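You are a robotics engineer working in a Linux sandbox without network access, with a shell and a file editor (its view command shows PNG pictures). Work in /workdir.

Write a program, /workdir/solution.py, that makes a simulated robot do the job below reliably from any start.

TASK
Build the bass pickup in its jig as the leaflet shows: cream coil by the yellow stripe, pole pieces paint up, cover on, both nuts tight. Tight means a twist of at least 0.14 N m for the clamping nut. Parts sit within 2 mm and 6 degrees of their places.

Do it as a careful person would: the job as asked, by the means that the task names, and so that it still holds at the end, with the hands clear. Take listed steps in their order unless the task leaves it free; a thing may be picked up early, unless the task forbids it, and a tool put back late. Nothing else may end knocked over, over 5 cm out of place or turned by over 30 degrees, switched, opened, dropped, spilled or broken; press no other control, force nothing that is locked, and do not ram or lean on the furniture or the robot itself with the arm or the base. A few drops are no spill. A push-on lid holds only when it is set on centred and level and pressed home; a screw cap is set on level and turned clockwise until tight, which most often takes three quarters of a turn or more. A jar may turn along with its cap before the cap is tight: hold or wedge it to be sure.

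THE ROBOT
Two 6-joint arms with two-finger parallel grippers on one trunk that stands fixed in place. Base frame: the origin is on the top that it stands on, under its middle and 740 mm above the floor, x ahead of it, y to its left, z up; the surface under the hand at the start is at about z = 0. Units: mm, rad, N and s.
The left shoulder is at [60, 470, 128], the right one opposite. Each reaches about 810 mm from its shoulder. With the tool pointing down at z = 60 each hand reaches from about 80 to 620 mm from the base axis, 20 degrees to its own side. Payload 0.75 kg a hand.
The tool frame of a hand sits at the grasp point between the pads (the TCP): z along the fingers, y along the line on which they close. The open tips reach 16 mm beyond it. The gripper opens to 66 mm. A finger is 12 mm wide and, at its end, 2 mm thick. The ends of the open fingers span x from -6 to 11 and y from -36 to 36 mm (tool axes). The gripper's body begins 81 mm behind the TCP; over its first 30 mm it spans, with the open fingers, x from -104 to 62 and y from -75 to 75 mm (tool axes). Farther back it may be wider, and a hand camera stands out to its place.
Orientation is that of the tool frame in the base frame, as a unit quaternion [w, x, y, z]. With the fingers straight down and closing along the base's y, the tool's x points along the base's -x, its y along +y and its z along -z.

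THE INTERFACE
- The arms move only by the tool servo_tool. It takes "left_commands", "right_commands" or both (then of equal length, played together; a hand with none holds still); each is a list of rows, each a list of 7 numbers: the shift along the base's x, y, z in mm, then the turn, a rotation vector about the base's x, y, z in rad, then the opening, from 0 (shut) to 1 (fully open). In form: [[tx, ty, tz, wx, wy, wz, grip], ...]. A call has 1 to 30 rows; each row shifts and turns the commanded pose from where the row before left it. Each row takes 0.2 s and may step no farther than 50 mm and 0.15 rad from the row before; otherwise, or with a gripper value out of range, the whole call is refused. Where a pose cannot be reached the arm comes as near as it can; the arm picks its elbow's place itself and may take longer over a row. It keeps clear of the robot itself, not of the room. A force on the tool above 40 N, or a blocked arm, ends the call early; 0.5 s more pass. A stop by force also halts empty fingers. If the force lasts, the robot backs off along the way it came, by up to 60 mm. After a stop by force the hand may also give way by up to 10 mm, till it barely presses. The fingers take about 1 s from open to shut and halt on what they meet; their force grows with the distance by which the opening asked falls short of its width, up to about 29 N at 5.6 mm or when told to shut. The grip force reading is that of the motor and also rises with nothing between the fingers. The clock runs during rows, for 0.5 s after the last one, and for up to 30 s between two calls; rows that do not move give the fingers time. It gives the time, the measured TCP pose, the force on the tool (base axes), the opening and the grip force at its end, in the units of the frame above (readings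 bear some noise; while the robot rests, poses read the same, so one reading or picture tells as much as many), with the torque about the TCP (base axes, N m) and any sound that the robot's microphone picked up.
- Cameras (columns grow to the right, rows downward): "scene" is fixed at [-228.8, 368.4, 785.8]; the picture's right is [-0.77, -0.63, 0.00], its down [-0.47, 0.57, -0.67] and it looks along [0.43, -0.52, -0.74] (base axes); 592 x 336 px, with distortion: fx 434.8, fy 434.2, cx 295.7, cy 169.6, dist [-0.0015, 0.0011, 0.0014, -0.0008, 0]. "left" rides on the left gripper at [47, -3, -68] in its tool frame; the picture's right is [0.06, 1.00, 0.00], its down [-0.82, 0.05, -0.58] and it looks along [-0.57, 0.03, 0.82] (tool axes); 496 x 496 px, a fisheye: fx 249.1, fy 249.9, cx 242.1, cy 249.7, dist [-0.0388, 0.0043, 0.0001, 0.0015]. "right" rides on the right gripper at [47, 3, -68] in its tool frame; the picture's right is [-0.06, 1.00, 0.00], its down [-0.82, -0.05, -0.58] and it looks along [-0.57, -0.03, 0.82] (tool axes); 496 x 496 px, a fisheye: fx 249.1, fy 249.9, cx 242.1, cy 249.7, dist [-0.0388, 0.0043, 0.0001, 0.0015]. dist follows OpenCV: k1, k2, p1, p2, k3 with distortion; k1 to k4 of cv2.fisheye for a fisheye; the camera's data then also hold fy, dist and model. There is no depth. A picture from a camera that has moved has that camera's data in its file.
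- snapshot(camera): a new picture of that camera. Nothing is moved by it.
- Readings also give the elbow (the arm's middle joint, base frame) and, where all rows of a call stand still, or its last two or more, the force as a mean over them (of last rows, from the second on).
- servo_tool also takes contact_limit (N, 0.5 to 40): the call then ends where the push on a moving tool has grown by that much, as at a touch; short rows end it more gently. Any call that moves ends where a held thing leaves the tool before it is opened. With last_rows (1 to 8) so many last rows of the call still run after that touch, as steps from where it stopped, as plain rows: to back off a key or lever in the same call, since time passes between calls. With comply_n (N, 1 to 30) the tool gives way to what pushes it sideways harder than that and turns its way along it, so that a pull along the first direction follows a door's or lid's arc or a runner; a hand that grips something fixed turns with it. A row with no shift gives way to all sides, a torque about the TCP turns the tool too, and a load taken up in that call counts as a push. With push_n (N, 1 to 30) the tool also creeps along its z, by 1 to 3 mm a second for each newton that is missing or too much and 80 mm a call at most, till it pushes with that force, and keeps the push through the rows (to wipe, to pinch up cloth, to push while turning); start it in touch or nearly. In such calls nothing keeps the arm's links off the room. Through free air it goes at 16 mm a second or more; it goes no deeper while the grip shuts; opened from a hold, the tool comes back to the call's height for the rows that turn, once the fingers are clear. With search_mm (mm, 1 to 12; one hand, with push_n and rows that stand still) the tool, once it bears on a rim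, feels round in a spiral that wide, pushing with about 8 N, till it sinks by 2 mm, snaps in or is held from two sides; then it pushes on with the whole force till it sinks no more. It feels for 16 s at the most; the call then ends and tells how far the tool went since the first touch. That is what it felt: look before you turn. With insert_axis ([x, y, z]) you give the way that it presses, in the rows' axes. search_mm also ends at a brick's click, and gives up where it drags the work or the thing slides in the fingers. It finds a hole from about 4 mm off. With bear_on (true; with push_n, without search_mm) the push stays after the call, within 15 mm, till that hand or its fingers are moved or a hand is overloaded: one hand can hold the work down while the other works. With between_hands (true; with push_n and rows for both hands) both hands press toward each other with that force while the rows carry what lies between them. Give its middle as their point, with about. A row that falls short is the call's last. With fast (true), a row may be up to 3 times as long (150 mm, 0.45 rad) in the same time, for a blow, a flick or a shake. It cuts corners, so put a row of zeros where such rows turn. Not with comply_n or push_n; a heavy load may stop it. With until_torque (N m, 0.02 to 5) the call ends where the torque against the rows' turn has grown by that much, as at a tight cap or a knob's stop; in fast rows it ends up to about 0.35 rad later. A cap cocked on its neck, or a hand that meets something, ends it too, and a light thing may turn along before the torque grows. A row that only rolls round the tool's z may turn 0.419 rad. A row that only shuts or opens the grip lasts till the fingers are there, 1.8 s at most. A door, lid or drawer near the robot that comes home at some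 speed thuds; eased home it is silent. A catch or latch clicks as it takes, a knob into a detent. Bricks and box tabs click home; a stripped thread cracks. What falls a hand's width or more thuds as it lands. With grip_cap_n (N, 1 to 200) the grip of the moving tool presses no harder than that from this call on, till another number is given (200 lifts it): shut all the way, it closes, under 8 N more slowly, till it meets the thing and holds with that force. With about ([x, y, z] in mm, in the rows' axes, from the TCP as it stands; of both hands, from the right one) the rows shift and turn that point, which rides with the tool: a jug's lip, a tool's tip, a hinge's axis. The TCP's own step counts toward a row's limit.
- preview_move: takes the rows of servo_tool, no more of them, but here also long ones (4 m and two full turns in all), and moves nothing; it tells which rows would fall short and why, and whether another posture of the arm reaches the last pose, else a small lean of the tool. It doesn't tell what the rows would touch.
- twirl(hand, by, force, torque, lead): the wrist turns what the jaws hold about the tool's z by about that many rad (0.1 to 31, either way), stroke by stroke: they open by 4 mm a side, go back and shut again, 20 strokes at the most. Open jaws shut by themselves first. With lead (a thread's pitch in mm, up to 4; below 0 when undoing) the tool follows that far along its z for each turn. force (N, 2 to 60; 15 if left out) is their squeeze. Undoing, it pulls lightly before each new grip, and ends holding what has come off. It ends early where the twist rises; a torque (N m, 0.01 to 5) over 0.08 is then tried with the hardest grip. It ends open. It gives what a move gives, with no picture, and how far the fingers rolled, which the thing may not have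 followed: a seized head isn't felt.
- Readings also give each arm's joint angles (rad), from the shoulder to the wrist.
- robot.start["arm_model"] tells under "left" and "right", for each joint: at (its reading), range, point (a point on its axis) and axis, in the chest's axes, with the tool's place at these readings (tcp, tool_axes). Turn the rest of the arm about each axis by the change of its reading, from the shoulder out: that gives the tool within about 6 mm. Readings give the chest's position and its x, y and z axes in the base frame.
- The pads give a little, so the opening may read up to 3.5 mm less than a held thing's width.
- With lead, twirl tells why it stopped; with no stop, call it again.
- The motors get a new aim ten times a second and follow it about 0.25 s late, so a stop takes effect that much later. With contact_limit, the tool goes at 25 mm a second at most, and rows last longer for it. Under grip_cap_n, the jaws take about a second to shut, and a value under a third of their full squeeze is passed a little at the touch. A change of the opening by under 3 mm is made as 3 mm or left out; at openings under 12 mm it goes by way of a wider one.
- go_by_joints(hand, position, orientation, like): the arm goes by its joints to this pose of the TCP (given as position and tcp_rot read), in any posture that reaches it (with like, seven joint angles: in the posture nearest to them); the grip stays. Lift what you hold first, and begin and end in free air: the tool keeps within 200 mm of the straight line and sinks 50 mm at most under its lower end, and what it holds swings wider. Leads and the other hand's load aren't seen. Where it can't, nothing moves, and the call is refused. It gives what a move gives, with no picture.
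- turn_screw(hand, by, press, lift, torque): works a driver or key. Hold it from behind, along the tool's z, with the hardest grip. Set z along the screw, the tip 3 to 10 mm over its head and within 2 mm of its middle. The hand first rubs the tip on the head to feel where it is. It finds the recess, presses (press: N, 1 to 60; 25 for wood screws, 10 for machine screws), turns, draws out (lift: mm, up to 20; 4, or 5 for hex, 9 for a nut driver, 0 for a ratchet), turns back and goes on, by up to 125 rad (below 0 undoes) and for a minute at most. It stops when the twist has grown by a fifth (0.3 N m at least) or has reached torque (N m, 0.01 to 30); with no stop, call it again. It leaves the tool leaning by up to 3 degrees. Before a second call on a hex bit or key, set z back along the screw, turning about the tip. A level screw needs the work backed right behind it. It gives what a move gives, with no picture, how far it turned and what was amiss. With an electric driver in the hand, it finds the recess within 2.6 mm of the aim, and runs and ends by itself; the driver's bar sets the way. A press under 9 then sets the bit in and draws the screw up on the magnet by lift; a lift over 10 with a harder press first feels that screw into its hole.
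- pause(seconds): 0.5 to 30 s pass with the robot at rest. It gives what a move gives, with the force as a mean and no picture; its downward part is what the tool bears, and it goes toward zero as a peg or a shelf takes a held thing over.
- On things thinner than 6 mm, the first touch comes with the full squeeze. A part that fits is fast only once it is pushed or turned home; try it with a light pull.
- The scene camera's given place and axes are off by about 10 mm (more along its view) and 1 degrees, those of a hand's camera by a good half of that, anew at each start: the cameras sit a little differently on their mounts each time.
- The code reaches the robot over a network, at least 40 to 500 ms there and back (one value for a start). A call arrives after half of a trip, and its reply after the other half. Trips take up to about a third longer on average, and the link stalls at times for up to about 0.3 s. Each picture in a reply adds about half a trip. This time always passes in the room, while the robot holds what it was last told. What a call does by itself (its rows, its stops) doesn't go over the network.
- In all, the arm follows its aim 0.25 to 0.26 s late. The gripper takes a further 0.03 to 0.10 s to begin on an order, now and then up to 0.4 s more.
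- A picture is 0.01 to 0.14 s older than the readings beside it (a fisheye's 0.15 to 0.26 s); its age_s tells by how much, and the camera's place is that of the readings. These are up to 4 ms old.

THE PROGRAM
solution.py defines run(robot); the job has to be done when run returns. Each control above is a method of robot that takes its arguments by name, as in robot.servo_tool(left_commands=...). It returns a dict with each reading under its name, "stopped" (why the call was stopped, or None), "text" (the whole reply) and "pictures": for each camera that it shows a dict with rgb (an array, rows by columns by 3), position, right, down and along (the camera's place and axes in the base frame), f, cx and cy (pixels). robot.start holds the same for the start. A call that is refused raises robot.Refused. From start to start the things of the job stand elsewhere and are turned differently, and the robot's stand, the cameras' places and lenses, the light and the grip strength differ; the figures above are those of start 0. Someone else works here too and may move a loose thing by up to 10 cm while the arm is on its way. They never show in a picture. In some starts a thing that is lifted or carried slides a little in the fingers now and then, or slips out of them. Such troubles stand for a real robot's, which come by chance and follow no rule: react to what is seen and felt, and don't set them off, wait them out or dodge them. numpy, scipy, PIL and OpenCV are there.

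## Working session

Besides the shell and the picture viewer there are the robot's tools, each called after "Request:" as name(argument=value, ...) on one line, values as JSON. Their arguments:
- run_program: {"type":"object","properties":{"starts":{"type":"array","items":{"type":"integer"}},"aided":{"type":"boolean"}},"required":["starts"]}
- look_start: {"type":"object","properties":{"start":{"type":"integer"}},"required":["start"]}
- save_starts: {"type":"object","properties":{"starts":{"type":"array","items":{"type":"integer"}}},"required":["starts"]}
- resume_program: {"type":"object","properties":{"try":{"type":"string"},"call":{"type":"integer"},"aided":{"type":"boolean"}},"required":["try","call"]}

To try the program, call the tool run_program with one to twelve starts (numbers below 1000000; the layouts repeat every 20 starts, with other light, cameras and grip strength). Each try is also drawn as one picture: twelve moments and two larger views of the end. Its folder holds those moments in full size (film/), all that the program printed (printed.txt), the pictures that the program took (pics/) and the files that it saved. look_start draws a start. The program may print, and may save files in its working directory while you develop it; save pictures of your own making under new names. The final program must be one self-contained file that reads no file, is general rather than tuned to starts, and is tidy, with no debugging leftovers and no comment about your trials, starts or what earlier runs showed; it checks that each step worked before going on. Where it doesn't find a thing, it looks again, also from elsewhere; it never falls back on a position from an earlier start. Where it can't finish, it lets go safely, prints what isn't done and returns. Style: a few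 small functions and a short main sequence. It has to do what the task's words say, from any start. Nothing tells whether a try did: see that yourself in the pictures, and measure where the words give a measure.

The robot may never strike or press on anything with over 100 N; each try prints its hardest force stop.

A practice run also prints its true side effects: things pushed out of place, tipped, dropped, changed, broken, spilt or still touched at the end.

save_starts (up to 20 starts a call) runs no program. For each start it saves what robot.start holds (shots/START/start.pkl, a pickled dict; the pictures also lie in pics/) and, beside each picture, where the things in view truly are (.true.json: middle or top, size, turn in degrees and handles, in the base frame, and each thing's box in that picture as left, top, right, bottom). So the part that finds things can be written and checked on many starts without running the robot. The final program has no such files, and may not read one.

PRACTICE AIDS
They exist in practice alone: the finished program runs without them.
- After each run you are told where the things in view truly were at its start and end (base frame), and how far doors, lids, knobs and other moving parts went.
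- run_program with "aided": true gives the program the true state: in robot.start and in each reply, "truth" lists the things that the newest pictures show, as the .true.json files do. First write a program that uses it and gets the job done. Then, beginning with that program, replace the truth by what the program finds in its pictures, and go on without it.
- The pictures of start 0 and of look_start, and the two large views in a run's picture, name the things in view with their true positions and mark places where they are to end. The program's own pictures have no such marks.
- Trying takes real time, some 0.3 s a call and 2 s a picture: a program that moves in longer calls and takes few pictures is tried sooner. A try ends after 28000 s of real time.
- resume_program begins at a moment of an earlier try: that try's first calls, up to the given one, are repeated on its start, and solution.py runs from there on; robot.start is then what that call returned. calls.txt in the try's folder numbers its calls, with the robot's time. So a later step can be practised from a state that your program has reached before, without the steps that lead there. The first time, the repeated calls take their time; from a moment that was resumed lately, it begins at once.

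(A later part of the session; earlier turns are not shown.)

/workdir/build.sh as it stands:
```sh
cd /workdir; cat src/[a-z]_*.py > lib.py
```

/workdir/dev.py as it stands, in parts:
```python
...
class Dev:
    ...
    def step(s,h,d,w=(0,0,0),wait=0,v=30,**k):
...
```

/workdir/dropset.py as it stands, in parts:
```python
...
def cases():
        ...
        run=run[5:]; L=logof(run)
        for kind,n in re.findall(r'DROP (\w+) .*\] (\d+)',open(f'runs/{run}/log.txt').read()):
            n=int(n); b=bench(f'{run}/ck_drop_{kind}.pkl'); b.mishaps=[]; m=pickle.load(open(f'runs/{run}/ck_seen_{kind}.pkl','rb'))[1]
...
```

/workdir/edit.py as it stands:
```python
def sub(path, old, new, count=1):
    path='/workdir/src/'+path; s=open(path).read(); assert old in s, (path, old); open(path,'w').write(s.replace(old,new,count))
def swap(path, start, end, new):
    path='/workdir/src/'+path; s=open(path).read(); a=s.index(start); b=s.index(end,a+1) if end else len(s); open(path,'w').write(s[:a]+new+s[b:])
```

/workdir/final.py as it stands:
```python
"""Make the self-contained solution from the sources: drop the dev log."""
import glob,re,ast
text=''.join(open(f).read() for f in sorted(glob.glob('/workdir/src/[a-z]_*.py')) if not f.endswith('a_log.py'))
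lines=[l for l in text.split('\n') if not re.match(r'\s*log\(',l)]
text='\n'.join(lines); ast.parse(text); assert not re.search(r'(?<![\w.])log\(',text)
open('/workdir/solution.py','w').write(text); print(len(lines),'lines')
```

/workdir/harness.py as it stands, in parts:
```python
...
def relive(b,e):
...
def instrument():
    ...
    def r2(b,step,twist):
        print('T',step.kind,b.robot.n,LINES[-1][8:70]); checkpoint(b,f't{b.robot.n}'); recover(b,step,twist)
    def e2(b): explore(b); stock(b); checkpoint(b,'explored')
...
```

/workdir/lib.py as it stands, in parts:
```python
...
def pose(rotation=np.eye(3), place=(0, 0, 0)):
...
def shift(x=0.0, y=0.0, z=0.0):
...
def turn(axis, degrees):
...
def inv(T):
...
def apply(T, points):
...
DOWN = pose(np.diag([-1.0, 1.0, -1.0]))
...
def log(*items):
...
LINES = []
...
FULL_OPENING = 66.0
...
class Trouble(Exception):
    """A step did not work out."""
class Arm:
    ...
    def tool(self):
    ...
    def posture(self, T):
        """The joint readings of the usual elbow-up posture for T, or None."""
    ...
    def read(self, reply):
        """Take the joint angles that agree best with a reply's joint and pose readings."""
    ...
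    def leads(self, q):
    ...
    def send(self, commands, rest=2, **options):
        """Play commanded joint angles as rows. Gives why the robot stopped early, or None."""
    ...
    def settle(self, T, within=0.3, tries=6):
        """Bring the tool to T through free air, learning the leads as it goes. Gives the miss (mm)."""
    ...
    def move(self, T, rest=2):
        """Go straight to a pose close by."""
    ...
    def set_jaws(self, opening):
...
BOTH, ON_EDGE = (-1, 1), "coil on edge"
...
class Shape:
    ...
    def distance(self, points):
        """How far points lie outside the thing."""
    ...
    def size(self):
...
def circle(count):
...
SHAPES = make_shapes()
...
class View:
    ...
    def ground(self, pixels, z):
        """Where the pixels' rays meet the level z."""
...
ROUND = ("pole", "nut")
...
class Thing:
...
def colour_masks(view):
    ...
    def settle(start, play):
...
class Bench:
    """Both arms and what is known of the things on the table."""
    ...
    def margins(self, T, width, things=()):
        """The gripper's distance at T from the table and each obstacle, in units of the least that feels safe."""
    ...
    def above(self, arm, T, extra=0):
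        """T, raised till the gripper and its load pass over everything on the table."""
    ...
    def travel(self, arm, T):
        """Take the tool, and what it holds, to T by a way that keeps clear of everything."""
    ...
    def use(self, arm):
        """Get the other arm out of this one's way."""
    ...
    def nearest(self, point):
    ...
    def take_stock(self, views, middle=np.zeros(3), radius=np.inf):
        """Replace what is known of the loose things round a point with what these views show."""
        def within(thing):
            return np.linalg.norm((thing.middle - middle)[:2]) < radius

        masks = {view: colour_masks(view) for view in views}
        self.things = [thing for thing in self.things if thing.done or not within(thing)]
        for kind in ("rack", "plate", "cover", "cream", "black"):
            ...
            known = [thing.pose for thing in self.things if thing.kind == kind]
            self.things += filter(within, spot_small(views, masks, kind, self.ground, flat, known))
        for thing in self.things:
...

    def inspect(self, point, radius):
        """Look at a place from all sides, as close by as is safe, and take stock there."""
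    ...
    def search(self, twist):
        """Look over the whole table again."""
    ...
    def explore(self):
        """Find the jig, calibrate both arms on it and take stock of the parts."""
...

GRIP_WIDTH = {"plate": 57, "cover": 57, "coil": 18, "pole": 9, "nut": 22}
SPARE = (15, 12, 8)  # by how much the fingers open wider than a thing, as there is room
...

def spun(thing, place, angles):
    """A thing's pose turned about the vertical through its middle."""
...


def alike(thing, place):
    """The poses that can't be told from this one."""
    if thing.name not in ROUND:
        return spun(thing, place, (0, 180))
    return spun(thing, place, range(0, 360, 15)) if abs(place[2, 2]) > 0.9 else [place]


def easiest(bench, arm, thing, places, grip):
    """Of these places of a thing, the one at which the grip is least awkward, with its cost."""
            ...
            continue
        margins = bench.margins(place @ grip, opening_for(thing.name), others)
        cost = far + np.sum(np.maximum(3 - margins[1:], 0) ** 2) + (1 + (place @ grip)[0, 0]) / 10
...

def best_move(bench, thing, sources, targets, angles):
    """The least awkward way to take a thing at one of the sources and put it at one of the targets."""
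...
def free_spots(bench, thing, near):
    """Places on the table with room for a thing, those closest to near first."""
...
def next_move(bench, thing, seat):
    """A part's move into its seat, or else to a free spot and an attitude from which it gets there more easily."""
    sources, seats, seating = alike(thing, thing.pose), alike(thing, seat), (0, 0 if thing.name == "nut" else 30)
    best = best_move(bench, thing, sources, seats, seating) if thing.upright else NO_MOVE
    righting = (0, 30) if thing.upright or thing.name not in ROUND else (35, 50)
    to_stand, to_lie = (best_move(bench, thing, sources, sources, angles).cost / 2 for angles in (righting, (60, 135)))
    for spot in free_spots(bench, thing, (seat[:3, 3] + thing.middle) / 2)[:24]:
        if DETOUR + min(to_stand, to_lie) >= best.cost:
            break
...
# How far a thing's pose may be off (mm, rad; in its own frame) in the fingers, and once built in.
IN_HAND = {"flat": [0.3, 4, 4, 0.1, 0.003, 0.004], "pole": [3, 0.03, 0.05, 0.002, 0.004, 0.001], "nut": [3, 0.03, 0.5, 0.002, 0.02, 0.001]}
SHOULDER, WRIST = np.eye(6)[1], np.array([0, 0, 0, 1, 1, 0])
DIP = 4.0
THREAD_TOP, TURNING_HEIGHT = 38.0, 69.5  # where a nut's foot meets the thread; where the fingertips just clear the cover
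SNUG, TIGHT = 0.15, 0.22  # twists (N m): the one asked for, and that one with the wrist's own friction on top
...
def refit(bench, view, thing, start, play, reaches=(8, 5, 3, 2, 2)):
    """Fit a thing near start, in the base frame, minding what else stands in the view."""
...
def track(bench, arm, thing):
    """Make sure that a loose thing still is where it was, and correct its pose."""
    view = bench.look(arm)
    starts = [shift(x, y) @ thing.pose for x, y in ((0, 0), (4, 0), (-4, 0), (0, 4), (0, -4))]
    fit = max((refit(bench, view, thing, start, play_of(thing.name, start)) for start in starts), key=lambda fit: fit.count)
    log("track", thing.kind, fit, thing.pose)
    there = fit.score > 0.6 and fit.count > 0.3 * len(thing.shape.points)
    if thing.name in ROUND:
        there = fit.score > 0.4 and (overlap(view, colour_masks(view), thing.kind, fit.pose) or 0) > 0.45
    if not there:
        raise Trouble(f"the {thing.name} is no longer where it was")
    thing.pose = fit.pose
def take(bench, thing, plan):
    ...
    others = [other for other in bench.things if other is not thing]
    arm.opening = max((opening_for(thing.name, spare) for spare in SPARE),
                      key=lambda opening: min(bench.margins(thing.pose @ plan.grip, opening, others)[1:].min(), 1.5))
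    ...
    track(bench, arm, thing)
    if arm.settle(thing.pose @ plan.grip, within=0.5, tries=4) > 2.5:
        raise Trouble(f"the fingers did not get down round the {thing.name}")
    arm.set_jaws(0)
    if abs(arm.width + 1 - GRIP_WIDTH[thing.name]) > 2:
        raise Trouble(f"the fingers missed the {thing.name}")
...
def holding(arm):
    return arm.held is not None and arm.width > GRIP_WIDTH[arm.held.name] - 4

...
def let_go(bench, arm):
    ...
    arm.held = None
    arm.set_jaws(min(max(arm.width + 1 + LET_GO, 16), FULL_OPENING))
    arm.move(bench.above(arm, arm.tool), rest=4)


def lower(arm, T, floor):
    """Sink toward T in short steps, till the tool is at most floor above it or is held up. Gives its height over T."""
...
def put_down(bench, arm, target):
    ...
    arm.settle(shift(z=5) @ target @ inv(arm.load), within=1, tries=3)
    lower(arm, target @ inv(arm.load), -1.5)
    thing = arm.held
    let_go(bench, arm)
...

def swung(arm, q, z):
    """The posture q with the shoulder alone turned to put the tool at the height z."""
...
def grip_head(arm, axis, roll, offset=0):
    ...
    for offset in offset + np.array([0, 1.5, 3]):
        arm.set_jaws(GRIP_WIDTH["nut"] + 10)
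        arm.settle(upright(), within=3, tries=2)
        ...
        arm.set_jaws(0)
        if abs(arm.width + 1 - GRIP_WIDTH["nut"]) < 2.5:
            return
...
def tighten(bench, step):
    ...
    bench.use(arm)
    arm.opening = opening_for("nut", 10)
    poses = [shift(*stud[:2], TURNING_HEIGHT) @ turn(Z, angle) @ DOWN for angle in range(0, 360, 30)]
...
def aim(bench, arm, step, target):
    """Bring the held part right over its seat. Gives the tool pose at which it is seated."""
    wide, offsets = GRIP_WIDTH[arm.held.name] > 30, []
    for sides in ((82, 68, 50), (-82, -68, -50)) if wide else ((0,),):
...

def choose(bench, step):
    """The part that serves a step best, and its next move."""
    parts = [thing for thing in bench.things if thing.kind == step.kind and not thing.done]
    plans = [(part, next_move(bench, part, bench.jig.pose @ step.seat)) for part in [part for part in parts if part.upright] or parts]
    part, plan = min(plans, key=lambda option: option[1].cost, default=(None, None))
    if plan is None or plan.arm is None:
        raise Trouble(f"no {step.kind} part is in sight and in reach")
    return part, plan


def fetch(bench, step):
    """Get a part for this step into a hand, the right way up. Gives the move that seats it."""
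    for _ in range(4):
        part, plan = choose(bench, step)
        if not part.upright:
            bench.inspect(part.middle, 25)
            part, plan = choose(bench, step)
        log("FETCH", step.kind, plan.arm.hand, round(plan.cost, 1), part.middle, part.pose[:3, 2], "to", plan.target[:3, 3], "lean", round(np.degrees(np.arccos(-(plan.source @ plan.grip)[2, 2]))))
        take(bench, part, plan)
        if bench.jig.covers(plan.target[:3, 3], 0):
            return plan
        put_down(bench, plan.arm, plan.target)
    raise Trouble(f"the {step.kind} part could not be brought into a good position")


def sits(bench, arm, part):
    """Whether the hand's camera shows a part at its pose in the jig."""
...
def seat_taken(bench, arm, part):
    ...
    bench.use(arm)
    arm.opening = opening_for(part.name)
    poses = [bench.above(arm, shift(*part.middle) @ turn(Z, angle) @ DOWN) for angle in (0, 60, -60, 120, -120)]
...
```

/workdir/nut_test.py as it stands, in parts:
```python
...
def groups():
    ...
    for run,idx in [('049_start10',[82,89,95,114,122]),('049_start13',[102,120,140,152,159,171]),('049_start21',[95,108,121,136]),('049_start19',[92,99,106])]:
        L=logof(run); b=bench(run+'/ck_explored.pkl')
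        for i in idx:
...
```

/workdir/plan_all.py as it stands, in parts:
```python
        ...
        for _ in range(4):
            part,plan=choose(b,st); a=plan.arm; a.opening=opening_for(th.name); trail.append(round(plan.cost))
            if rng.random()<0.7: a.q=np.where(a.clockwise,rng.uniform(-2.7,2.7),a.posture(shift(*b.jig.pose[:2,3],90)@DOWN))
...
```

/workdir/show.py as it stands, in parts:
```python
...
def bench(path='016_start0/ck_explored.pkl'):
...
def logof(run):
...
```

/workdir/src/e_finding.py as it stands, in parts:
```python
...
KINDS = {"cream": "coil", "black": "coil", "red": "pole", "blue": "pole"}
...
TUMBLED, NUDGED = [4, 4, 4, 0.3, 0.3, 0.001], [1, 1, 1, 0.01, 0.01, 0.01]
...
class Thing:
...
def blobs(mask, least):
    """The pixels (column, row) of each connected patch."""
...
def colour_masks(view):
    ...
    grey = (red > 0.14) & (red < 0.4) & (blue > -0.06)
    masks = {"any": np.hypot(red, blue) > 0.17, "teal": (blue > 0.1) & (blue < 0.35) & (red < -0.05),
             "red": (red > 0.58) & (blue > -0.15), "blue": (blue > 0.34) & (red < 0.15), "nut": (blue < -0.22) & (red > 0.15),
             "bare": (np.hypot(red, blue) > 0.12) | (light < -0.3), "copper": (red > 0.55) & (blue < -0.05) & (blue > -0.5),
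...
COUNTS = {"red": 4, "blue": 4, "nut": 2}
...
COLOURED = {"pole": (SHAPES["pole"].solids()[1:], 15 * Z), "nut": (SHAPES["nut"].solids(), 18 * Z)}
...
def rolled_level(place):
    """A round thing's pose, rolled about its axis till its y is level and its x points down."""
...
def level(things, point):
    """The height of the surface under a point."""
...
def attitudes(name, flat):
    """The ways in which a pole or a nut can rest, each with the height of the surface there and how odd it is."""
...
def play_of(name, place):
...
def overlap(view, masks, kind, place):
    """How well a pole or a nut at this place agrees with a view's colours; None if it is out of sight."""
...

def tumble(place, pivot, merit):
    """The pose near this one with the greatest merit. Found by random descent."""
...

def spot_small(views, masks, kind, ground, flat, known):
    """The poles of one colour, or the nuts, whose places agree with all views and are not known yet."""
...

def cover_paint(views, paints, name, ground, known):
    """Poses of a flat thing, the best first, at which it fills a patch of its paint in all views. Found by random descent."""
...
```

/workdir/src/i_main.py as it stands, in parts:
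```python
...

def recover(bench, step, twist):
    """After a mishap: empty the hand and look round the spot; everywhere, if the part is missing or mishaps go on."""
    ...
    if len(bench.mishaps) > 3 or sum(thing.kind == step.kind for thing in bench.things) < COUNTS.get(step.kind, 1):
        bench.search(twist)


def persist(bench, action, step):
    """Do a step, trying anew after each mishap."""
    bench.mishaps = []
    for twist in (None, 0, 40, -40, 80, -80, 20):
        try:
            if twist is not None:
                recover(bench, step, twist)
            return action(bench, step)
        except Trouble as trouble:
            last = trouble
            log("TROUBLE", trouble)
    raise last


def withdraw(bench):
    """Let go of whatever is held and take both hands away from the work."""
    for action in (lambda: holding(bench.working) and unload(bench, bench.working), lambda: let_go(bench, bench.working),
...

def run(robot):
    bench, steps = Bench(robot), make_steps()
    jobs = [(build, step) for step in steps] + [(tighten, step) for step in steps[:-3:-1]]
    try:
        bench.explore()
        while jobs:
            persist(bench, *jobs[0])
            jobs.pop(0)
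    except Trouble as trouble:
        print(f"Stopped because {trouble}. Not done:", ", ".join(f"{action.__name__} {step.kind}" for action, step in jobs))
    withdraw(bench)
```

```bash
cd /workdir && python - <<'EOF'
from edit import *
sub('e_finding.py','''"nut": (blue < -0.22) & (red > 0.15),''','''"nut": brass,''')
sub('e_finding.py','''    masks = {"any"''','''    brass = np.uint8((blue < np.clip(0.55 * light, -0.55, -0.22)) & (red > 0.15))
    brass = cv2.morphologyEx(cv2.medianBlur(brass, 3), cv2.MORPH_CLOSE, np.ones((4, 4), np.uint8), anchor=(-1, -1)) > 0
    masks = {"any"''')
sub('e_finding.py','cv2.MORPH_CLOSE, np.ones((4, 4), np.uint8), anchor=(-1, -1))','cv2.MORPH_CLOSE, np.ones((5, 5), np.uint8))')
swap('e_finding.py','def spot_small(','def cover_paint(','''def agreement(views, masks, kind, place):
    """How well a pole or a nut at this place agrees with the colours in the views that show it best."""
    scores = [overlap(view, masks[view], kind, place) for view in views]
    scores = sorted((score for score in scores if score is not None), reverse=True)
    count = max(2, round(0.6 * len(scores)))
    return sum(scores[:count]) / count


def explain(view, pixel, views, masks, kind, flat):
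    """The place of a pole or a nut that best explains a patch of colour at this pixel, with a score."""
    name, merit = KINDS.get(kind, kind), functools.partial(agreement, views, masks, kind)
    shape, centre, rests = SHAPES[name], COLOURED[name][1], attitudes(name, flat)
    middles = {z: view.ground(pixel, z)[0] for z in {apply(rest, centre)[2].round() for rest, _, _ in rests}}
    levels = {z: level(flat, middle) for z, middle in middles.items()}
    places = [(shift(*(middles[z] - apply(rest, centre))[:2]) @ rest, odd) for rest, surface, odd in rests
              for z in [apply(rest, centre)[2].round()] if abs(levels[z] - surface) < 1.5]
    ranked = sorted(((merit(place) - odd, place, odd) for place, odd in places), key=lambda choice: -choice[0])
    starts = [(place, play_of(name, place), odd) for score, place, odd in ranked[:5] if score > 0.33]
    close = [other for other in views if other is not view and np.linalg.norm(other.camera[:3, 3] - view.ground(pixel, 12)) < 250]
    close, choices = close[:3] * (len(views) <= 4), []
    if len(close) > 1 and starts and ranked[0][0] < 0.75:
        starts += [(tumble(place, shift(*centre), merit), TUMBLED, 0.13) for place, _, _ in starts[:2]]
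    for place, play, odd in starts:
        place = view.camera @ view.fit(shape, inv(view.camera) @ place, play, (5, 3, 3, 2), partners=close).pose
        sharp = np.mean([seer.fit(shape, inv(seer.camera) @ place, NUDGED, (3, 2)).score for seer in [view] + close])
        if apply(place, shape.corners)[:, 2].min() > -4 and (sharp > 0.42 or odd == 0):
            choices.append((merit(place) + 0.3 * sharp - odd, rolled_level(place)))
            log("   round", kind, odd, odd, merit(place), sharp, place)
    return max(choices, key=lambda choice: choice[0], default=(0, None))


def spot_small(views, masks, kind, ground, flat, known):
    """The poles of one colour, or the nuts, whose places agree with all views and are not known yet."""
    name, found = KINDS.get(kind, kind), [(np.inf, place) for place in known]
    width, centre = SHAPES[name].size[0], COLOURED[name][1]
    patches = [(view, pixels) for view in views for pixels in blobs(masks[view][kind], 12 if name == "pole" else 60)]
    for view, pixels in sorted(patches, key=lambda patch: -len(patch[1])):
        pixel = pixels.mean(0)[None]
        spot = view.ground(pixel, 12)[0]
        area = len(pixels) * np.sum((spot - view.camera[:3, 3]) ** 2) / view.focal.prod()
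        settled = [apply(place, centre) for score, place in found if score > 0.85]
        if (area < {"pole": 400, "nut": 1500}[name] and ground.room(spot[None])[0] > 2
                and all(np.linalg.norm(view.ground(pixel, other[2])[0] - other) > width / 2 + 4 for other in settled)):
            score, place = explain(view, pixel, views, masks, kind, flat)
            rivals = [score > 0.63 and np.linalg.norm(apply(place - other, centre)) < 0.9 * width for _, other in found]
            if score > max([0.63] + [other for (other, _), rival in zip(found, rivals) if rival]):
                found = [choice for choice, rival in zip(found, rivals) if not rival] + [(score, place)]
    return [Thing(kind, place) for _, place in sorted(found, key=lambda choice: -choice[0])[len(known):COUNTS[kind]]]


''')
sub('e_finding.py','def tumble(place, pivot, merit):','def tumble(place, pivot, merit):')
EOF
sh build.sh; python nut_test.py 19_92 10_89 17 12 15 6| cut -c1-200
```

```text
0  | [399, -273, 15] tilt 0 d0.00 iou 0.95 e 0.90 TRUE 0 [1, 3, 0] 0.7s
12  | [344, -239, 9] tilt 75 d0.00 iou 0.89 e 0.57 TRUE 74 [0, 0, -1] | [455, -201, 11] tilt 90 d0.00 iou 0.87 e 0.60 TRUE 90 [0, -1, 0] 0.3s
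13  | [177, -197, 15] tilt 0 d0.00 iou 0.84 e 0.61 TRUE 180 [1, 1, -12] 0.5s
15  | [292, -211, 11] tilt 90 d0.00 iou 0.92 e 0.75 TRUE 90 [2, 1, 0] | [187, -226, 16] tilt 180 d0.05 iou 0.87 e 0.73 TRUE 180 [2, 2, 1] 0.5s
17  | [299, -300, 11] tilt 90 d0.00 iou 0.85 e 0.64 TRUE 90 [4, 1, 0] 0.3s
3  | [292, -274, 11] tilt 90 d0.00 iou 0.94 e 0.65 TRUE 90 [-1, -1, 0] | [212, -289, 9] tilt 75 d0.00 iou 0.89 e 0.69 TRUE 74 [-1, 0, -1] 0.5s
4  | [368, -290, 15] tilt 180 d0.05 iou 0.95 e 0.80 TRUE 180 [-3, 1, 0] 0.3s
6  | [265, -109, 52] tilt 2 d0.13 iou 0.89 e 0.81 TRUE 0 [1, 1, -1] 2.0s
7  | [233, -82, 9] tilt 75 d0.00 iou 0.90 e 0.75 TRUE 74 [1, 0, -1] 1.6s
8  | [410, -318, 11] tilt 90 d0.00 iou 0.86 e 0.68 TRUE 90 [-1, 2, 0] 0.4s
9  | [305, -312, 16] tilt 0 d0.00 iou 0.94 e 0.93 TRUE 0 [0, 2, 1] 0.3s
10_82  | [258, -293, 10] tilt 74 d0.00 iou 0.89 e 0.64 | [270, -224, 11] tilt 90 d0.00 iou 0.91 e 0.52 0.5s
10_89  | [258, -291, 11] tilt 75 d0.13 iou 0.83 e 0.72 0.7s
10_95  | [260, -284, 10] tilt 75 d0.00 iou 0.90 e 0.78 | [250, -319, 11] tilt 90 d0.00 iou 0.86 e 0.74 0.5s
10_114  | [260, -284, 10] tilt 74 d0.00 iou 0.92 e 0.74 0.3s
10_122  | [249, -288, 10] tilt 75 d0.00 iou 0.90 e 0.72 0.5s
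13_102  | [225, -152, 11] tilt 90 d0.00 iou 0.93 e 0.72 | [389, -171, 9] tilt 74 d0.00 iou 0.74 e 0.48 1.3s
13_120  | [158, -145, 10] tilt 75 d0.00 iou 0.87 e 0.74 2.1s
13_140  | [372, -240, 12] tilt 90 d0.00 iou 0.89 e 0.65 1.1s
13_152  | [158, -145, 10] tilt 75 d0.00 iou 0.86 e 0.70 | [207, -62, 49] tilt 1 d0.13 iou 0.81 e 0.59 2.3s
13_159  | [330, 38, 10] tilt 74 d0.00 iou 0.91 e 0.75 0.7s
13_171  | [330, 38, 10] tilt 74 d0.00 iou 0.90 e 0.72 0.7s
21_95  | [389, -69, 11] tilt 90 d0.00 iou 0.94 e 0.72 0.7s
21_108  | [375, -78, 9] tilt 75 d0.00 iou 0.93 e 0.71 | [320, -237, 11] tilt 90 d0.00 iou 0.46 e 0.71 1.1s
21_121  | [375, -78, 9] tilt 75 d0.00 iou 0.93 e 0.74 | [320, -237, 11] tilt 90 d0.00 iou 0.47 e 0.70 0.8s
21_136  | [376, -284, 9] tilt 75 d0.00 iou 0.94 e 0.71 | [319, -237, 11] tilt 90 d0.00 iou 0.93 e 0.66 0.4s
19_92  | [270, -312, 11] tilt 90 d0.00 iou 0.86 e 0.57 0.5s
19_99  | [406, -106, 11] tilt 90 d0.00 iou 0.95 e 0.72 0.7s
19_106  | [211, -80, 11] tilt 90 d0.00 iou 0.89 e 0.48 1.5s
```

View /workdir/tmp/s.png

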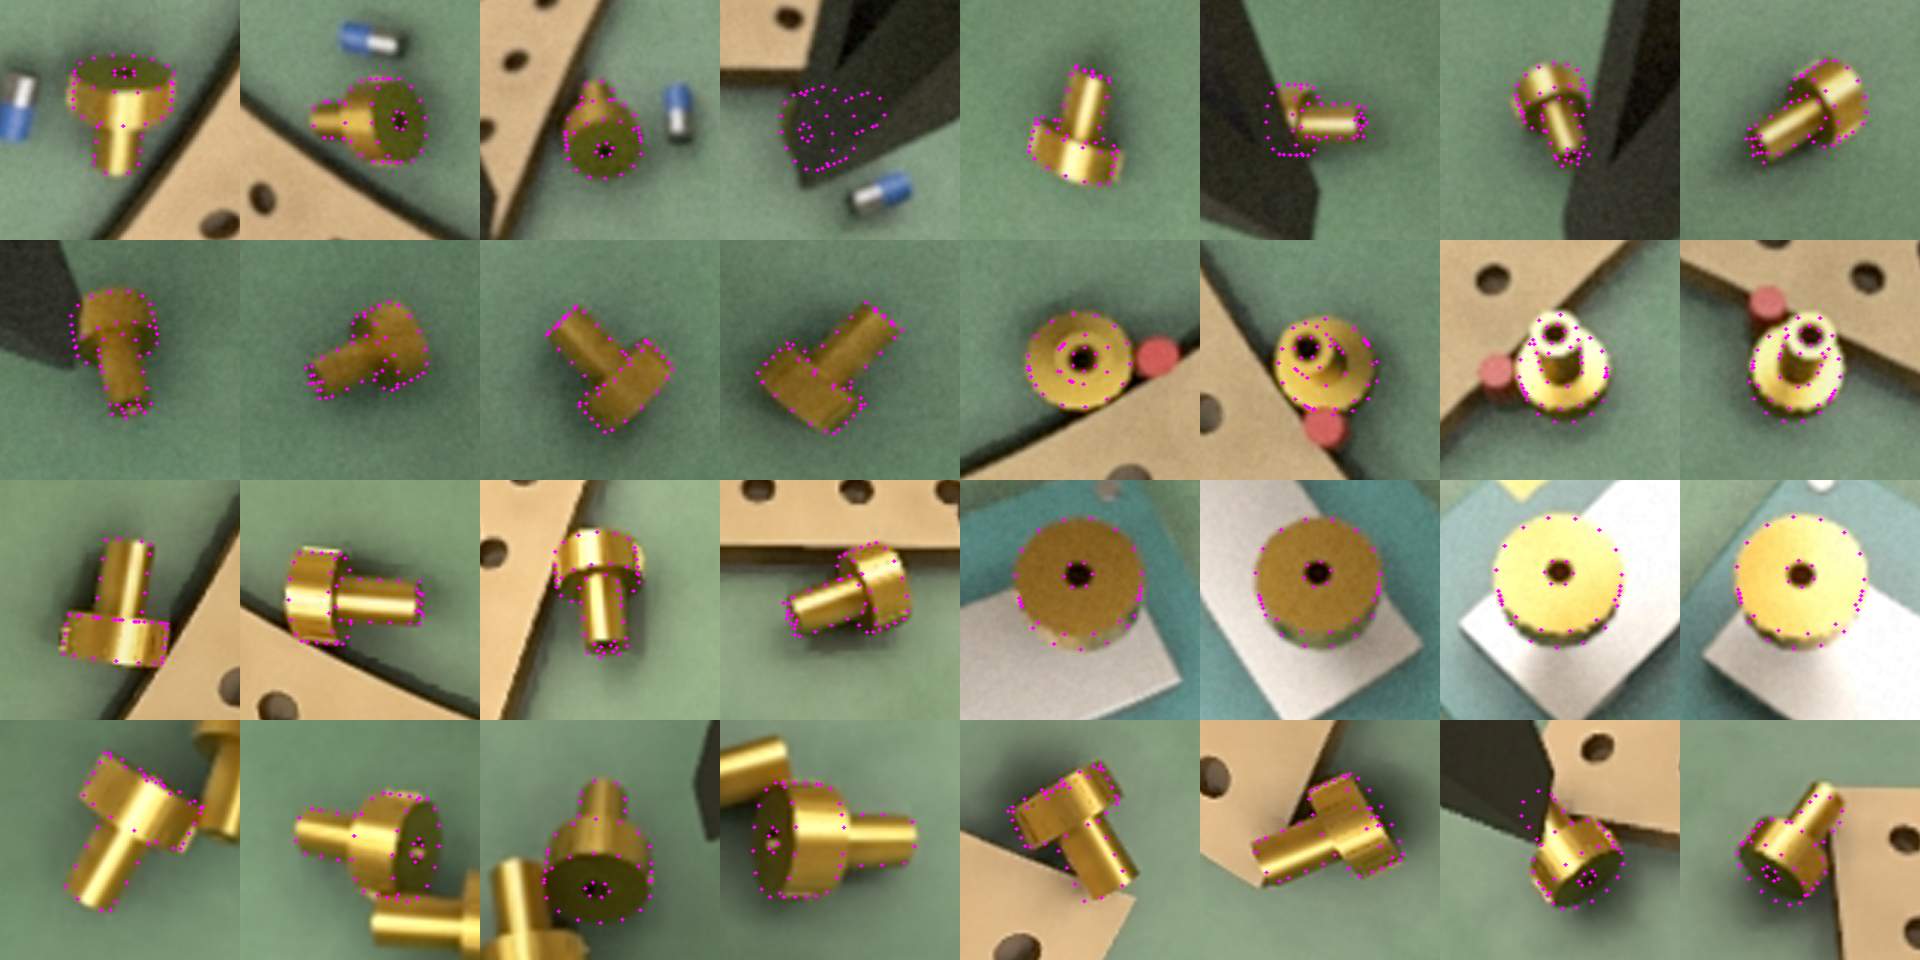

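```bash
cd /workdir && python - <<'EOF'
from edit import *
sub('e_finding.py','''    if len(close) > 1 and starts and ranked[0][0] < 0.75:
        starts += [(tumble(place, shift(*centre), merit), TUMBLED, 0.13) for place, _, _ in starts[:2]]
''','''    for place, _, _ in starts[:2] if len(close) > 1 else ():
        gaps = [thing.shape.distance(apply(inv(thing.pose) @ place, shape.corners)).min() for thing in flat]
        propped = abs(place[2, 2]) < 0.9 and min(gaps) < 1
        if propped or ranked[0][0] < 0.75:
            starts.append((tumble(place, shift(*centre), merit), TUMBLED, 0.05 if propped else 0.13))
''')
sub('f_bench.py','''        def within(thing):
            return np.linalg.norm((thing.middle - middle)[:2]) < radius

''','''        def away(thing):
            return np.linalg.norm((thing.middle - middle)[:2])

''')
sub('f_bench.py','if thing.done or not within(thing)]','if thing.done or away(thing) > radius]')
sub('f_bench.py','self.things += filter(within, spot_small(views, masks, kind, self.ground, flat, known))',
 'self.things += [thing for thing in spot_small(views, masks, kind, self.ground, flat, known) if away(thing) < radius + 80]')
sub('e_finding.py','''    patches = [(view, pixels) for view in views for pixels in blobs(masks[view][kind], 12 if name == "pole" else 60)]
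    for view, pixels in sorted(patches, key=lambda patch: -len(patch[1])):''','''    patches = [(view, pixels) for view in views for pixels in blobs(masks[view][kind], 12 if name == "pole" else 60)]
    for view, pixels in sorted(patches, key=lambda patch: -len(patch[1])) * (len(known) < COUNTS[kind]):''')

swap('g_plans.py','GRIP_WIDTH = ','def spun(','''SPARE = (15, 12, 7)  # by how much the fingers open wider than a thing, as there is room
LET_GO, PAD_MIDDLE = 7, 3
DETOUR = 20  # the cost of setting a part down and taking it anew
# How high over a flat thing's underside the fingertips go, each with a cost, and how far what it rests on may hold them up.
TIP_HEIGHTS = {"plate": {-4: 0, -2: 15}, "cover": {7: 0, 13: 8}, "coil": {3: 0, 7: 8}, ON_EDGE: {10: 0}}
GIVE = {"plate": 3.2}
# For each angle between the tool and a round thing's axis: the height of the grip and how far the tips go past it.
ROUND_GRIPS = {"pole": {0: (17, 3.5), 10: (17, 3), 20: (17, 2.5), 30: (17, 2), 40: (10, 0.3), 70: (10, 2), 90: (11, 3), 110: (11, 2), 135: (11, 0.3)},
               "nut": {0: (25, 5), 15: (25, 4), 45: (25, 4), 70: (25, 5), 90: (25, 6), 110: (24, 5), 135: (22, 4)}}

Move = collections.namedtuple("Move", "cost arm grip source target")
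NO_MOVE = Move(np.inf, None, None, None, None)


def fingertips(depth=0):
    """The tool pointing down, the middle of its fingertips so far below the origin."""
    return DOWN @ shift(-PAD_MIDDLE, 0, depth - 16)


def grips(name, angles):
    """Tool poses in a thing's frame at these angles to its axis, each with a cost for leaning and for being off centre."""
    if name not in ROUND:
        return [(cost + (lean / 10) ** 2 + abs(along) / 2, shift(0, along, height + abs(lean) / 12) @ turn(X, lean) @ turn(Z, 90) @ fingertips())
                for height, cost in TIP_HEIGHTS[name].items() for lean in (0, 15, -15, 22, -22, 30, -30) for along in (0, 20, -20)]
    across = [((angle / 10) ** 2 if angle < 35 else 2 * (angle in (70, 110)), shift(z=height) @ turn(Y, -angle) @ turn(Z, flip) @ fingertips(depth))
              for angle, (height, depth) in ROUND_GRIPS[name].items() if angles[0] <= angle <= angles[1] for flip in (0, 180)[:1 + (angle > 0)]]
    end_to_end = [(8 + abs(lean) / 5, shift(z=SHAPES[name].size[2] / 2) @ turn(Z, lean) @ turn(Y, -90) @ turn(Z, flip) @ fingertips(2))
                  for flip in (90, 270) for lean in (0, 20, -20)]
    return across + end_to_end * (angles[1] >= 90)


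def span(thing, grip):
    """A thing's width between the fingers."""
    return np.ptp(apply(inv(grip), thing.shape.corners)[:, 1])


def opening_for(thing, grip, spare=SPARE[-1]):
    return min(span(thing, grip) + spare, FULL_OPENING)


''')
swap('g_plans.py','def alike(','def easiest(','''def alike(thing, place):
    """The poses that can't be told from this one."""
    angles = (0, 180) if thing.name not in ROUND else range(0, 360, 15) if abs(place[2, 2]) > 0.7 else (0,)
    return [place @ turn(Z, angle) for angle in angles]


''')
sub('g_plans.py','margins = bench.margins(place @ grip, opening_for(thing.name), others)','margins = bench.margins(shift(z=GIVE.get(thing.name, 0)) @ place @ grip, opening_for(thing, grip), others)')
sub('g_plans.py','''    best = best_move(bench, thing, sources, seats, seating) if thing.upright else NO_MOVE
''','''    spots = free_spots(bench, thing, (seat[:3, 3] + thing.middle) / 2)[:24]
    if thing.name == ON_EDGE:
        tipping = [T for spot in spots[:6] for T in spun(thing, spot @ shift(z=4.3) @ turn(Y, 46), range(0, 360, 30))]
        return best_move(bench, thing, sources, tipping, seating)
    best = best_move(bench, thing, sources, seats, seating) if thing.upright else NO_MOVE
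''')
sub('g_plans.py','''    for spot in free_spots(bench, thing, (seat[:3, 3] + thing.middle) / 2)[:24]:
''','''    for spot in spots:
''')

H='h_handling.py'
sub(H,'arm.opening = max((opening_for(thing.name, spare) for spare in SPARE),','arm.opening = max((opening_for(thing, plan.grip, spare) for spare in SPARE),')
sub(H,'within=0.5, tries=4) > 2.5:','within=0.5, tries=4) > 2.5 + GIVE.get(thing.name, 0):')
sub(H,'if abs(arm.width + 1 - GRIP_WIDTH[thing.name]) > 2:','if abs(arm.width + 1.3 - span(thing, plan.grip)) > 2:')
sub(H,'arm.width > GRIP_WIDTH[arm.held.name] - 4','arm.width > span(arm.held, inv(arm.taken)) - 4.5')
sub(H,'arm.set_jaws(GRIP_WIDTH["nut"] + 10)','arm.set_jaws(HEAD + 10)')
sub(H,'if abs(arm.width + 1 - GRIP_WIDTH["nut"]) < 2.5:','if abs(arm.width - HEAD) < 2.5:')
sub(H,'arm.opening = opening_for("nut", 10)','arm.opening = HEAD + 10')
sub(H,'wide, offsets = GRIP_WIDTH[arm.held.name] > 30, []','wide, offsets = arm.width > 40, []')
sub(H,'arm.opening = opening_for(part.name)','arm.opening = opening_for(part, turn(Z, 90))')
sub(H,'DIP = 4.0\n','DIP, HEAD = 4.0, 21.7  # how far a part is lowered past its entry; the width of a nut\'s head in the fingers\n')
sub(H,'"nut": [3, 0.03, 0.5, 0.002, 0.02, 0.001]}','"nut": [3, 0.03, 1.5, 0.002, 0.02, 0.001]}')
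sub(H,'''    arm.set_jaws(min(max(arm.width + 1 + LET_GO, 16), FULL_OPENING))
''','''    arm.set_jaws(min(max(arm.width + 1 + LET_GO, 16), FULL_OPENING))
    if abs(arm.tool[2, 1]) > 0.3:
        arm.move(arm.tool @ shift(z=-20))
''')
sub(H,'''    lower(arm, target @ inv(arm.load), -1.5)
''','''    lower(arm, target @ inv(arm.load), -4)
    arm.send([arm.q + arm.leads(arm.q).mean(0)])
''')
sub(H,'''def swung(''','''def drag(bench, thing):
    """Draw a thing that the fingers can't get round into the open, pressing on its top with their shut tips."""
    arm, others = bench.nearest(thing.middle), [other for other in bench.things if other is not thing]
    points = apply(thing.pose, np.vstack([thing.shape.points, thing.shape.corners]))

    def room(way):
        gaps = [shape.distance(apply(inv(place), points + share * way)).min() for share in (0.3, 0.6, 1)
                for shape, place in bench.bodies + [(other.shape, other.pose) for other in others]]
        return np.minimum(gaps, 30).sum() + min(bench.ground.room(points + way).min(), 100)

    way = max(35 * circle(16), key=room)
    thick = thing.shape.size[2] if thing.upright else thing.shape.size[0]
    top = apply(thing.pose, thick * Z) if thing.upright else [*apply(thing.pose, 0.8 * thing.shape.size * Z)[:2], thing.top]
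    way[2] = np.clip(level(others, top + way) + thick - top[2], -10, 0)
    poses = [shift(*top) @ turn(Z, angle) @ turn(Y, lean) @ fingertips() for lean in (0, 20, -20) for angle in range(0, 360, 45)]
    T = max(poses, key=lambda T: min((arm.posture(P) is not None) * min(bench.margins(P, 0, others)[1:].min(), 3)
                                     for P in (T, shift(*way) @ T)))
    if bench.margins(T, 0, others)[1:].min() < 0.4:
        raise Trouble(f"the {thing.name} lies where the hand can't get at it")
    bench.use(arm)
    arm.opening = 0
    bench.travel(arm, bench.above(arm, T))
    arm.settle(shift(z=5) @ T, within=1, tries=3)
    for share in (0, 0.33, 0.67, 1):
        arm.move(shift(*share * way - DIP * Z) @ T)
    arm.move(bench.above(arm, arm.tool))


def swung(''')
swap(H,'def choose(','        log("FETCH"','''def choose(bench, step):
    """The part that serves a step best, and its next move."""
    parts = [thing for thing in bench.things if thing.kind == step.kind and not thing.done]
    for group in ([part for part in parts if part.upright], parts):
        plans = [(part, next_move(bench, part, bench.jig.pose @ step.seat)) for part in group]
        part, plan = min(plans, key=lambda option: option[1].cost, default=(None, NO_MOVE))
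        if plan.arm is not None:
            break
    if part is None:
        raise Trouble(f"no {step.kind} part is in sight")
    return part, plan


def fetch(bench, step):
    """Get a part for this step into a hand, the right way up. Gives the move that seats it."""
    for _ in range(5):
        part, plan = choose(bench, step)
        if not part.upright or plan.arm is None:
            bench.inspect(part.middle, 25)
            part, plan = choose(bench, step)
        if plan.arm is None:
            log("DRAG", step.kind, part.middle, part.pose[:3, 2])
            drag(bench, part)
            bench.inspect(part.middle, 80)
            continue
''')
sub(H,'''    starts = [shift(x, y) @ thing.pose for x, y in ((0, 0), (4, 0), (-4, 0), (0, 4), (0, -4))]
    fit = max((refit(bench, view, thing, start, play_of(thing.name, start)) for start in starts), key=lambda fit: fit.count)
    log("track", thing.kind, fit, thing.pose)
    there = fit.score > 0.6 and fit.count > 0.3 * len(thing.shape.points)
    if thing.name in ROUND:
        there = fit.score > 0.4 and (overlap(view, colour_masks(view), thing.kind, fit.pose) or 0) > 0.45
    if not there:
''','''    masks = colour_masks(view)

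    def filled(fit):
        return (overlap(view, masks, thing.kind, fit.pose) or 0) if thing.name in ROUND else fit.count / len(thing.shape.points)

    starts = [shift(x, y) @ thing.pose for x, y in ((0, 0), (4, 0), (-4, 0), (0, 4), (0, -4))]
    fits = [refit(bench, view, thing, start, play_of(thing.name, start)) for start in starts]
    fit = max(fits, key=lambda fit: fit.score + filled(fit))
    log("track", thing.kind, fit, thing.pose)
    log("   filled", filled(fit))
    least_score, least_filled = (0.6, 0.3) if thing.name not in ROUND else (0.45 if thing.upright else 0.35, 0.45)
    if fit.score < least_score or filled(fit) < least_filled:
''')
EOF
sh build.sh; grep -n "GRIP_WIDTH\|TIP_HEIGHT\b" lib.py; python nut_test.py | cut -c1-200 | grep "19_92\|^17\|^12\|^15\|13_1"; sed -i 's/opening_for(th.name)/opening_for(th,g)/' why.py; sed -i 's/a=plan.arm; a.opening=opening_for(th.name)/a=plan.arm; assert a or (_ for _ in ()).throw(Trouble("no plan")); a.opening=opening_for(th,plan.grip)/' plan_all.py; cat > track_test.py <<'EOF'
from show import *
import re,glob
lib.log=lambda *a: LINES.append(a)
rows=[]
for run in sys.argv[1:]:
    run=run.replace('runs/',''); L=logof(run); b=bench(run+'/ck_explored.pkl'); out=[]
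    for i,kind,old in re.findall(r'\[(\d+)\] track (\w+) ([\d.]+)',open(f'runs/{run}/log.txt').read()):
        if kind!='nut': continue
        a,v=relive(b,L[int(i)]); b.look=lambda arm: v
        th=min([t for t in b.things if t.kind==kind and not t.done],key=lambda t:np.linalg.norm(t.middle-v.tool[:3,3])); up=th.upright; LINES.clear()
        try: track(b,a,th); ok=''
        except Trouble: ok='X'
        out.append(f"{i}{'U' if up else '~'}{old}>{LINES[0][2].score:.2f}/{LINES[1][1]:.2f}{ok}")
    print(run[9:],' '.join(out))
EOF
python track_test.py runs/049_*
```

```text
12  | [344, -239, 9] tilt 75 d0.00 iou 0.89 e 0.57 TRUE 74 [0, 0, -1] | [455, -201, 11] tilt 90 d0.00 iou 0.87 e 0.60 TRUE 90 [0, -1, 0] 0.2s
15  | [292, -211, 11] tilt 90 d0.00 iou 0.92 e 0.75 TRUE 90 [2, 1, 0] | [187, -226, 16] tilt 180 d0.05 iou 0.87 e 0.73 TRUE 180 [2, 2, 1] 0.4s
17  | [299, -300, 11] tilt 90 d0.00 iou 0.85 e 0.64 TRUE 90 [4, 1, 0] 0.6s
13_102  | [225, -152, 11] tilt 90 d0.00 iou 0.93 e 0.72 | [389, -171, 9] tilt 74 d0.00 iou 0.74 e 0.48 1.3s
13_120  | [158, -145, 10] tilt 75 d0.00 iou 0.87 e 0.74 2.0s
13_140  | [372, -240, 12] tilt 90 d0.00 iou 0.89 e 0.65 1.0s
13_152  | [158, -145, 10] tilt 75 d0.00 iou 0.86 e 0.70 | [207, -62, 49] tilt 1 d0.13 iou 0.81 e 0.59 2.2s
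13_159  | [330, 38, 10] tilt 74 d0.00 iou 0.91 e 0.75 0.6s
13_171  | [330, 38, 10] tilt 74 d0.00 iou 0.90 e 0.72 0.6s
19_92  | [270, -312, 14] tilt 103 d0.05 iou 0.93 e 0.79 0.7s
10 86~0.61>0.58/0.89 87~0.64>0.56/0.95 93U0.46>0.41/0.64X 94U0.42>0.35/0.70X 106~0.60>0.59/0.88 107~0.68>0.64/0.81 109U0.88>0.85/0.93 110U0.81>0.85/0.89 118~0.58>0.49/0.86 119~0.59>0.50/0.77 121U0.29>0.22/0.25X 133~0.62>0.53/0.75 134~0.57>0.48/0.77 136U0.44>0.37/0.54X 148~0.39>0.33/0.78X 160~0.62>0.51/0.74 161~0.55>0.40/0.83 163U0.33>0.22/0.41X 188~0.53>0.46/0.78 189~0.57>0.39/0.85 191U0.34>0.25/0.31X 217~0.46>0.37/0.86 218~0.41>0.41/0.92 220U0.45>0.38/0.64X 221U0.31>0.29/0.65X 247~0.58>0.51/0.81
11 95~0.80>0.78/0.92 96~0.82>0.85/0.93 98U0.93>0.94/0.95 99U0.89>0.91/0.93 107~0.72>0.66/0.87 108~0.75>0.76/0.91 114~0.73>0.63/0.88 115~0.77>0.78/0.79 117U0.93>0.96/0.93 118U0.84>0.81/0.89
13 106~0.72>0.73/0.79 107~0.78>0.81/0.91 109U0.48>0.40/0.76X 110U0.43>0.36/0.68X 124~0.60>0.54/0.70 125~0.58>0.57/0.78 137~0.77>0.59/0.94 138~0.73>0.68/0.94 144~0.59>0.56/0.90 145~0.62>0.63/0.79 147U0.73>0.79/0.89 148U0.65>0.76/0.91 156~0.49>0.45/0.88 157~0.52>0.46/0.94 163~0.37>0.32/0.87X 175~0.58>0.47/0.70 176~0.55>0.43/0.82 178U0.33>0.34/0.29X 190~0.43>0.34/0.89X 191~0.41>0.36/0.92 193U0.47>0.39/0.46X 205~0.54>0.42/0.61 206~0.51>0.47/0.70 208U0.42>0.33/0.29X 234~0.41>0.31/0.88X 235~0.49>0.40/0.92 237U0.45>0.38/0.50X 263~0.47>0.44/0.63 264~0.47>0.38/0.72 266U0.25>0.31/0.22X 292~0.41>0.33/0.88X 293~0.42>0.38/0.94 295U0.47>0.43/0.44X
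14 92~0.69>0.69/0.89 93~0.66>0.58/0.93 99~0.67>0.53/0.91 100~0.71>0.68/0.83 102U0.96>0.91/0.94 103U0.91>0.88/0.93 111~0.81>0.81/0.89 112~0.74>0.72/0.93 118~0.77>0.84/0.92 119~0.86>0.87/0.92 121U0.87>0.85/0.95 122U0.84>0.87/0.92
15 101~0.65>0.58/0.95 102~0.55>0.52/0.91 108~0.58>0.59/0.90 109~0.63>0.60/0.84 111U0.82>0.82/0.94 112U0.69>0.79/0.90 120~0.82>0.76/0.86 121~0.74>0.73/0.92 127~0.65>0.69/0.92 128~0.72>0.65/0.92 130U0.96>0.91/0.93 131U0.80>0.83/0.92
17 
19 90~0.63>0.67/0.93 91~0.80>0.88/0.96 103~0.78>0.77/0.81 104~0.76>0.79/0.92 110~0.77>0.73/0.93 111~0.58>0.57/0.92 113U0.62>0.67/0.90 114U0.60>0.56/0.92
21 99~0.84>0.72/0.91 100~0.91>0.91/0.93 112~0.40>0.28/0.88X 113~0.38>0.40/0.94 125~0.46>0.32/0.89X 126~0.50>0.34/0.94X 128U0.36>0.43/0.56X 140~0.44>0.34/0.83X 141~0.55>0.51/0.84 143U0.25>0.27/0.25X 169~0.48>0.35/0.89 170~0.43>0.37/0.91 172U0.51>0.47/0.67 173U0.45>0.40/0.63X 199~0.71>0.63/0.92 200~0.74>0.67/0.81 202U0.96>0.97/0.94 203U0.79>0.86/0.91 211~0.72>0.65/0.93 212~0.62>0.51/0.91 218~0.68>0.66/0.93 219~0.74>0.68/0.87 221U0.91>0.91/0.93 222U0.84>0.90/0.91
22 90~0.87>0.88/0.95 91~0.89>0.90/0.93 93U0.96>0.97/0.93 94U0.94>0.95/0.92 106~0.79>0.73/0.94 107~0.79>0.74/0.95 113~0.74>0.60/0.90 114~0.65>0.68/0.83 116U0.93>0.94/0.92 117U0.96>0.95/0.92 125~0.78>0.69/0.84 126~0.69>0.69/0.87 132~0.81>0.80/0.89 133~0.80>0.77/0.92 135U0.98>0.96/0.94 136U0.85>0.81/0.92
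40 92~0.68>0.58/0.70 93~0.68>0.64/0.70 95U0.95>0.93/0.93 96U0.78>0.83/0.92 104~0.74>0.70/0.94 105~0.58>0.50/0.90 111~0.83>0.72/0.72 112~0.70>0.62/0.69 114U0.96>0.96/0.95 115U0.66>0.72/0.91
5 96~0.74>0.75/0.92 97~0.79>0.68/0.92 99U0.98>0.99/0.94 100U0.85>0.90/0.91 108~0.69>0.72/0.91 109~0.65>0.64/0.90 115~0.83>0.76/0.91 116~0.87>0.78/0.90 118U0.98>0.97/0.95 119U0.85>0.88/0.92
9 94~0.58>0.62/0.91 95~0.61>0.53/0.90 97U0.82>0.90/0.91 98U0.75>0.84/0.90 106~0.81>0.81/0.89 107~0.75>0.79/0.93 109U0.98>1.00/0.93 110U0.89>0.85/0.90
```

```bash
cd /workdir && sed -e "s/if kind!='nut': continue/if kind=='nut': continue/" -e 's/out.append(f"{i}/s=LINES[0][2].score+LINES[1][1]; (s<1.2 or ok) and out.append(f"{kind}{i}/' track_test.py > t.py; python t.py runs/049_* runs/048_start1*
```

```text
10 
11 
13 
14 
15 
17 plate89U0.38>0.38/0.38X plate111U0.36>0.36/0.36X plate133U0.47>0.47/0.47X
19 
21 cream31U0.00>0.00/0.00X
22 
40 
5 cream28U0.02>0.02/0.02X
9 
10 
11 
12 
13 
14 
16 
18 
```

```bash
cd /workdir && sed -i 's/s<1.2 or ok/s<1.45/' t.py; python t.py runs/049_* runs/048_start1* runs/048_start[5789]; python - <<'EOF'
from edit import *
sub('h_handling.py','''    least_score, least_filled = (0.6, 0.3) if thing.name not in ROUND else (0.45 if thing.upright else 0.35, 0.45)
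    if fit.score < least_score or filled(fit) < least_filled:
''','''    if fit.score + filled(fit) < (1.2 if thing.name == "nut" and thing.upright else 1):
''')
swap('i_main.py','def run(robot):',None,'''def run(robot):
    bench, steps = Bench(robot), make_steps()
    jobs = [(build, step) for step in steps] + [(tighten, step) for step in steps[:-3:-1]]
    undone = list(range(len(jobs)))
    try:
        bench.explore()
        for index, (action, step) in enumerate(jobs):
            if persist(bench, action, step):
                undone.remove(index)
            elif action is build:
                break
    except Trouble as trouble:
        print("Could not begin:", trouble)
    withdraw(bench)
    if undone:
        print("Not done:", ", ".join(f"{jobs[index][0].__name__} {jobs[index][1].kind}" for index in undone))
''')
swap('i_main.py','def persist(','def withdraw(','''def persist(bench, action, step):
    """Do a step, trying anew after each mishap. Gives whether it got done."""
    bench.mishaps = []
    for twist in (None, 0, 40, -40, 80, -80, 20, -20):
        try:
            if twist is not None:
                recover(bench, step, twist)
            action(bench, step)
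            return True
        except Trouble as trouble:
            print(f"Mishap at '{action.__name__} {step.kind}':", trouble)
            log("TROUBLE", trouble)
    return False


''')
sub('i_main.py','''    for twist in (None, 0, 40, -40, 80, -80, 20, -20):
        try:
            if twist is not None:
                recover(bench, step, twist)''','''    for slant in (None, 0, 40, -40, 80, -80, 20, -20):
        try:
            if slant is not None:
                recover(bench, step, slant)''')
sub('i_main.py','def recover(bench, step, twist)','def recover(bench, step, slant)')
sub('i_main.py','bench.search(twist)','bench.search(slant)')
EOF
sed -i "s/        print('T',step.kind,b.robot.n,LINES\[-1\]\[8:70\]); checkpoint/        checkpoint/" harness.py; sh build.sh; timeout 400 python plan_all.py 5 40
```

```text
10 
11 
13 blue40U0.47>0.47/0.77 blue41U0.55>0.55/0.85
14 red62U0.61>0.61/0.71 red63U0.61>0.61/0.75
15 red86U0.62>0.62/0.76
17 plate89U0.38>0.38/0.38X plate111U0.36>0.36/0.36X plate133U0.47>0.47/0.47X
19 
21 cream31U0.00>0.00/0.00X
22 
40 blue57U0.60>0.60/0.78 blue58U0.68>0.68/0.76
5 cream28U0.02>0.02/0.02X red81U0.71>0.71/0.68 red82U0.48>0.48/0.76
9 red62U0.67>0.67/0.76 red67U0.62>0.62/0.76
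10 
11 
12 
13 blue40U0.52>0.52/0.78 blue41U0.50>0.47/0.83
14 blue81U0.62>0.62/0.78 red94U0.60>0.60/0.69 red95U0.58>0.58/0.75
16 
18 red85U0.64>0.61/0.74 red86U0.69>0.69/0.71
5 red73U0.67>0.65/0.79 red74U0.59>0.59/0.81 cover78U0.02>0.02/0.02X
7 blue50U0.65>0.65/0.77 blue51U0.56>0.56/0.79 blue56U0.65>0.65/0.77 blue61U0.66>0.56/0.84 red75U0.70>0.70/0.67 red80U0.68>0.68/0.71 red81U0.51>0.46/0.83
8 red94U0.64>0.56/0.75 red95U0.48>0.46/0.74
9 
40 bad 0 slowest 42.637288331985474
```

```bash
cd /workdir && python - <<'EOF'
from edit import *
sub('h_handling.py','(1.2 if thing.name == "nut" and thing.upright else 1)','(1.2 if thing.upright and thing.name != "pole" else 1)')
EOF
sh build.sh; python final.py
```

```text
1700 lines
```

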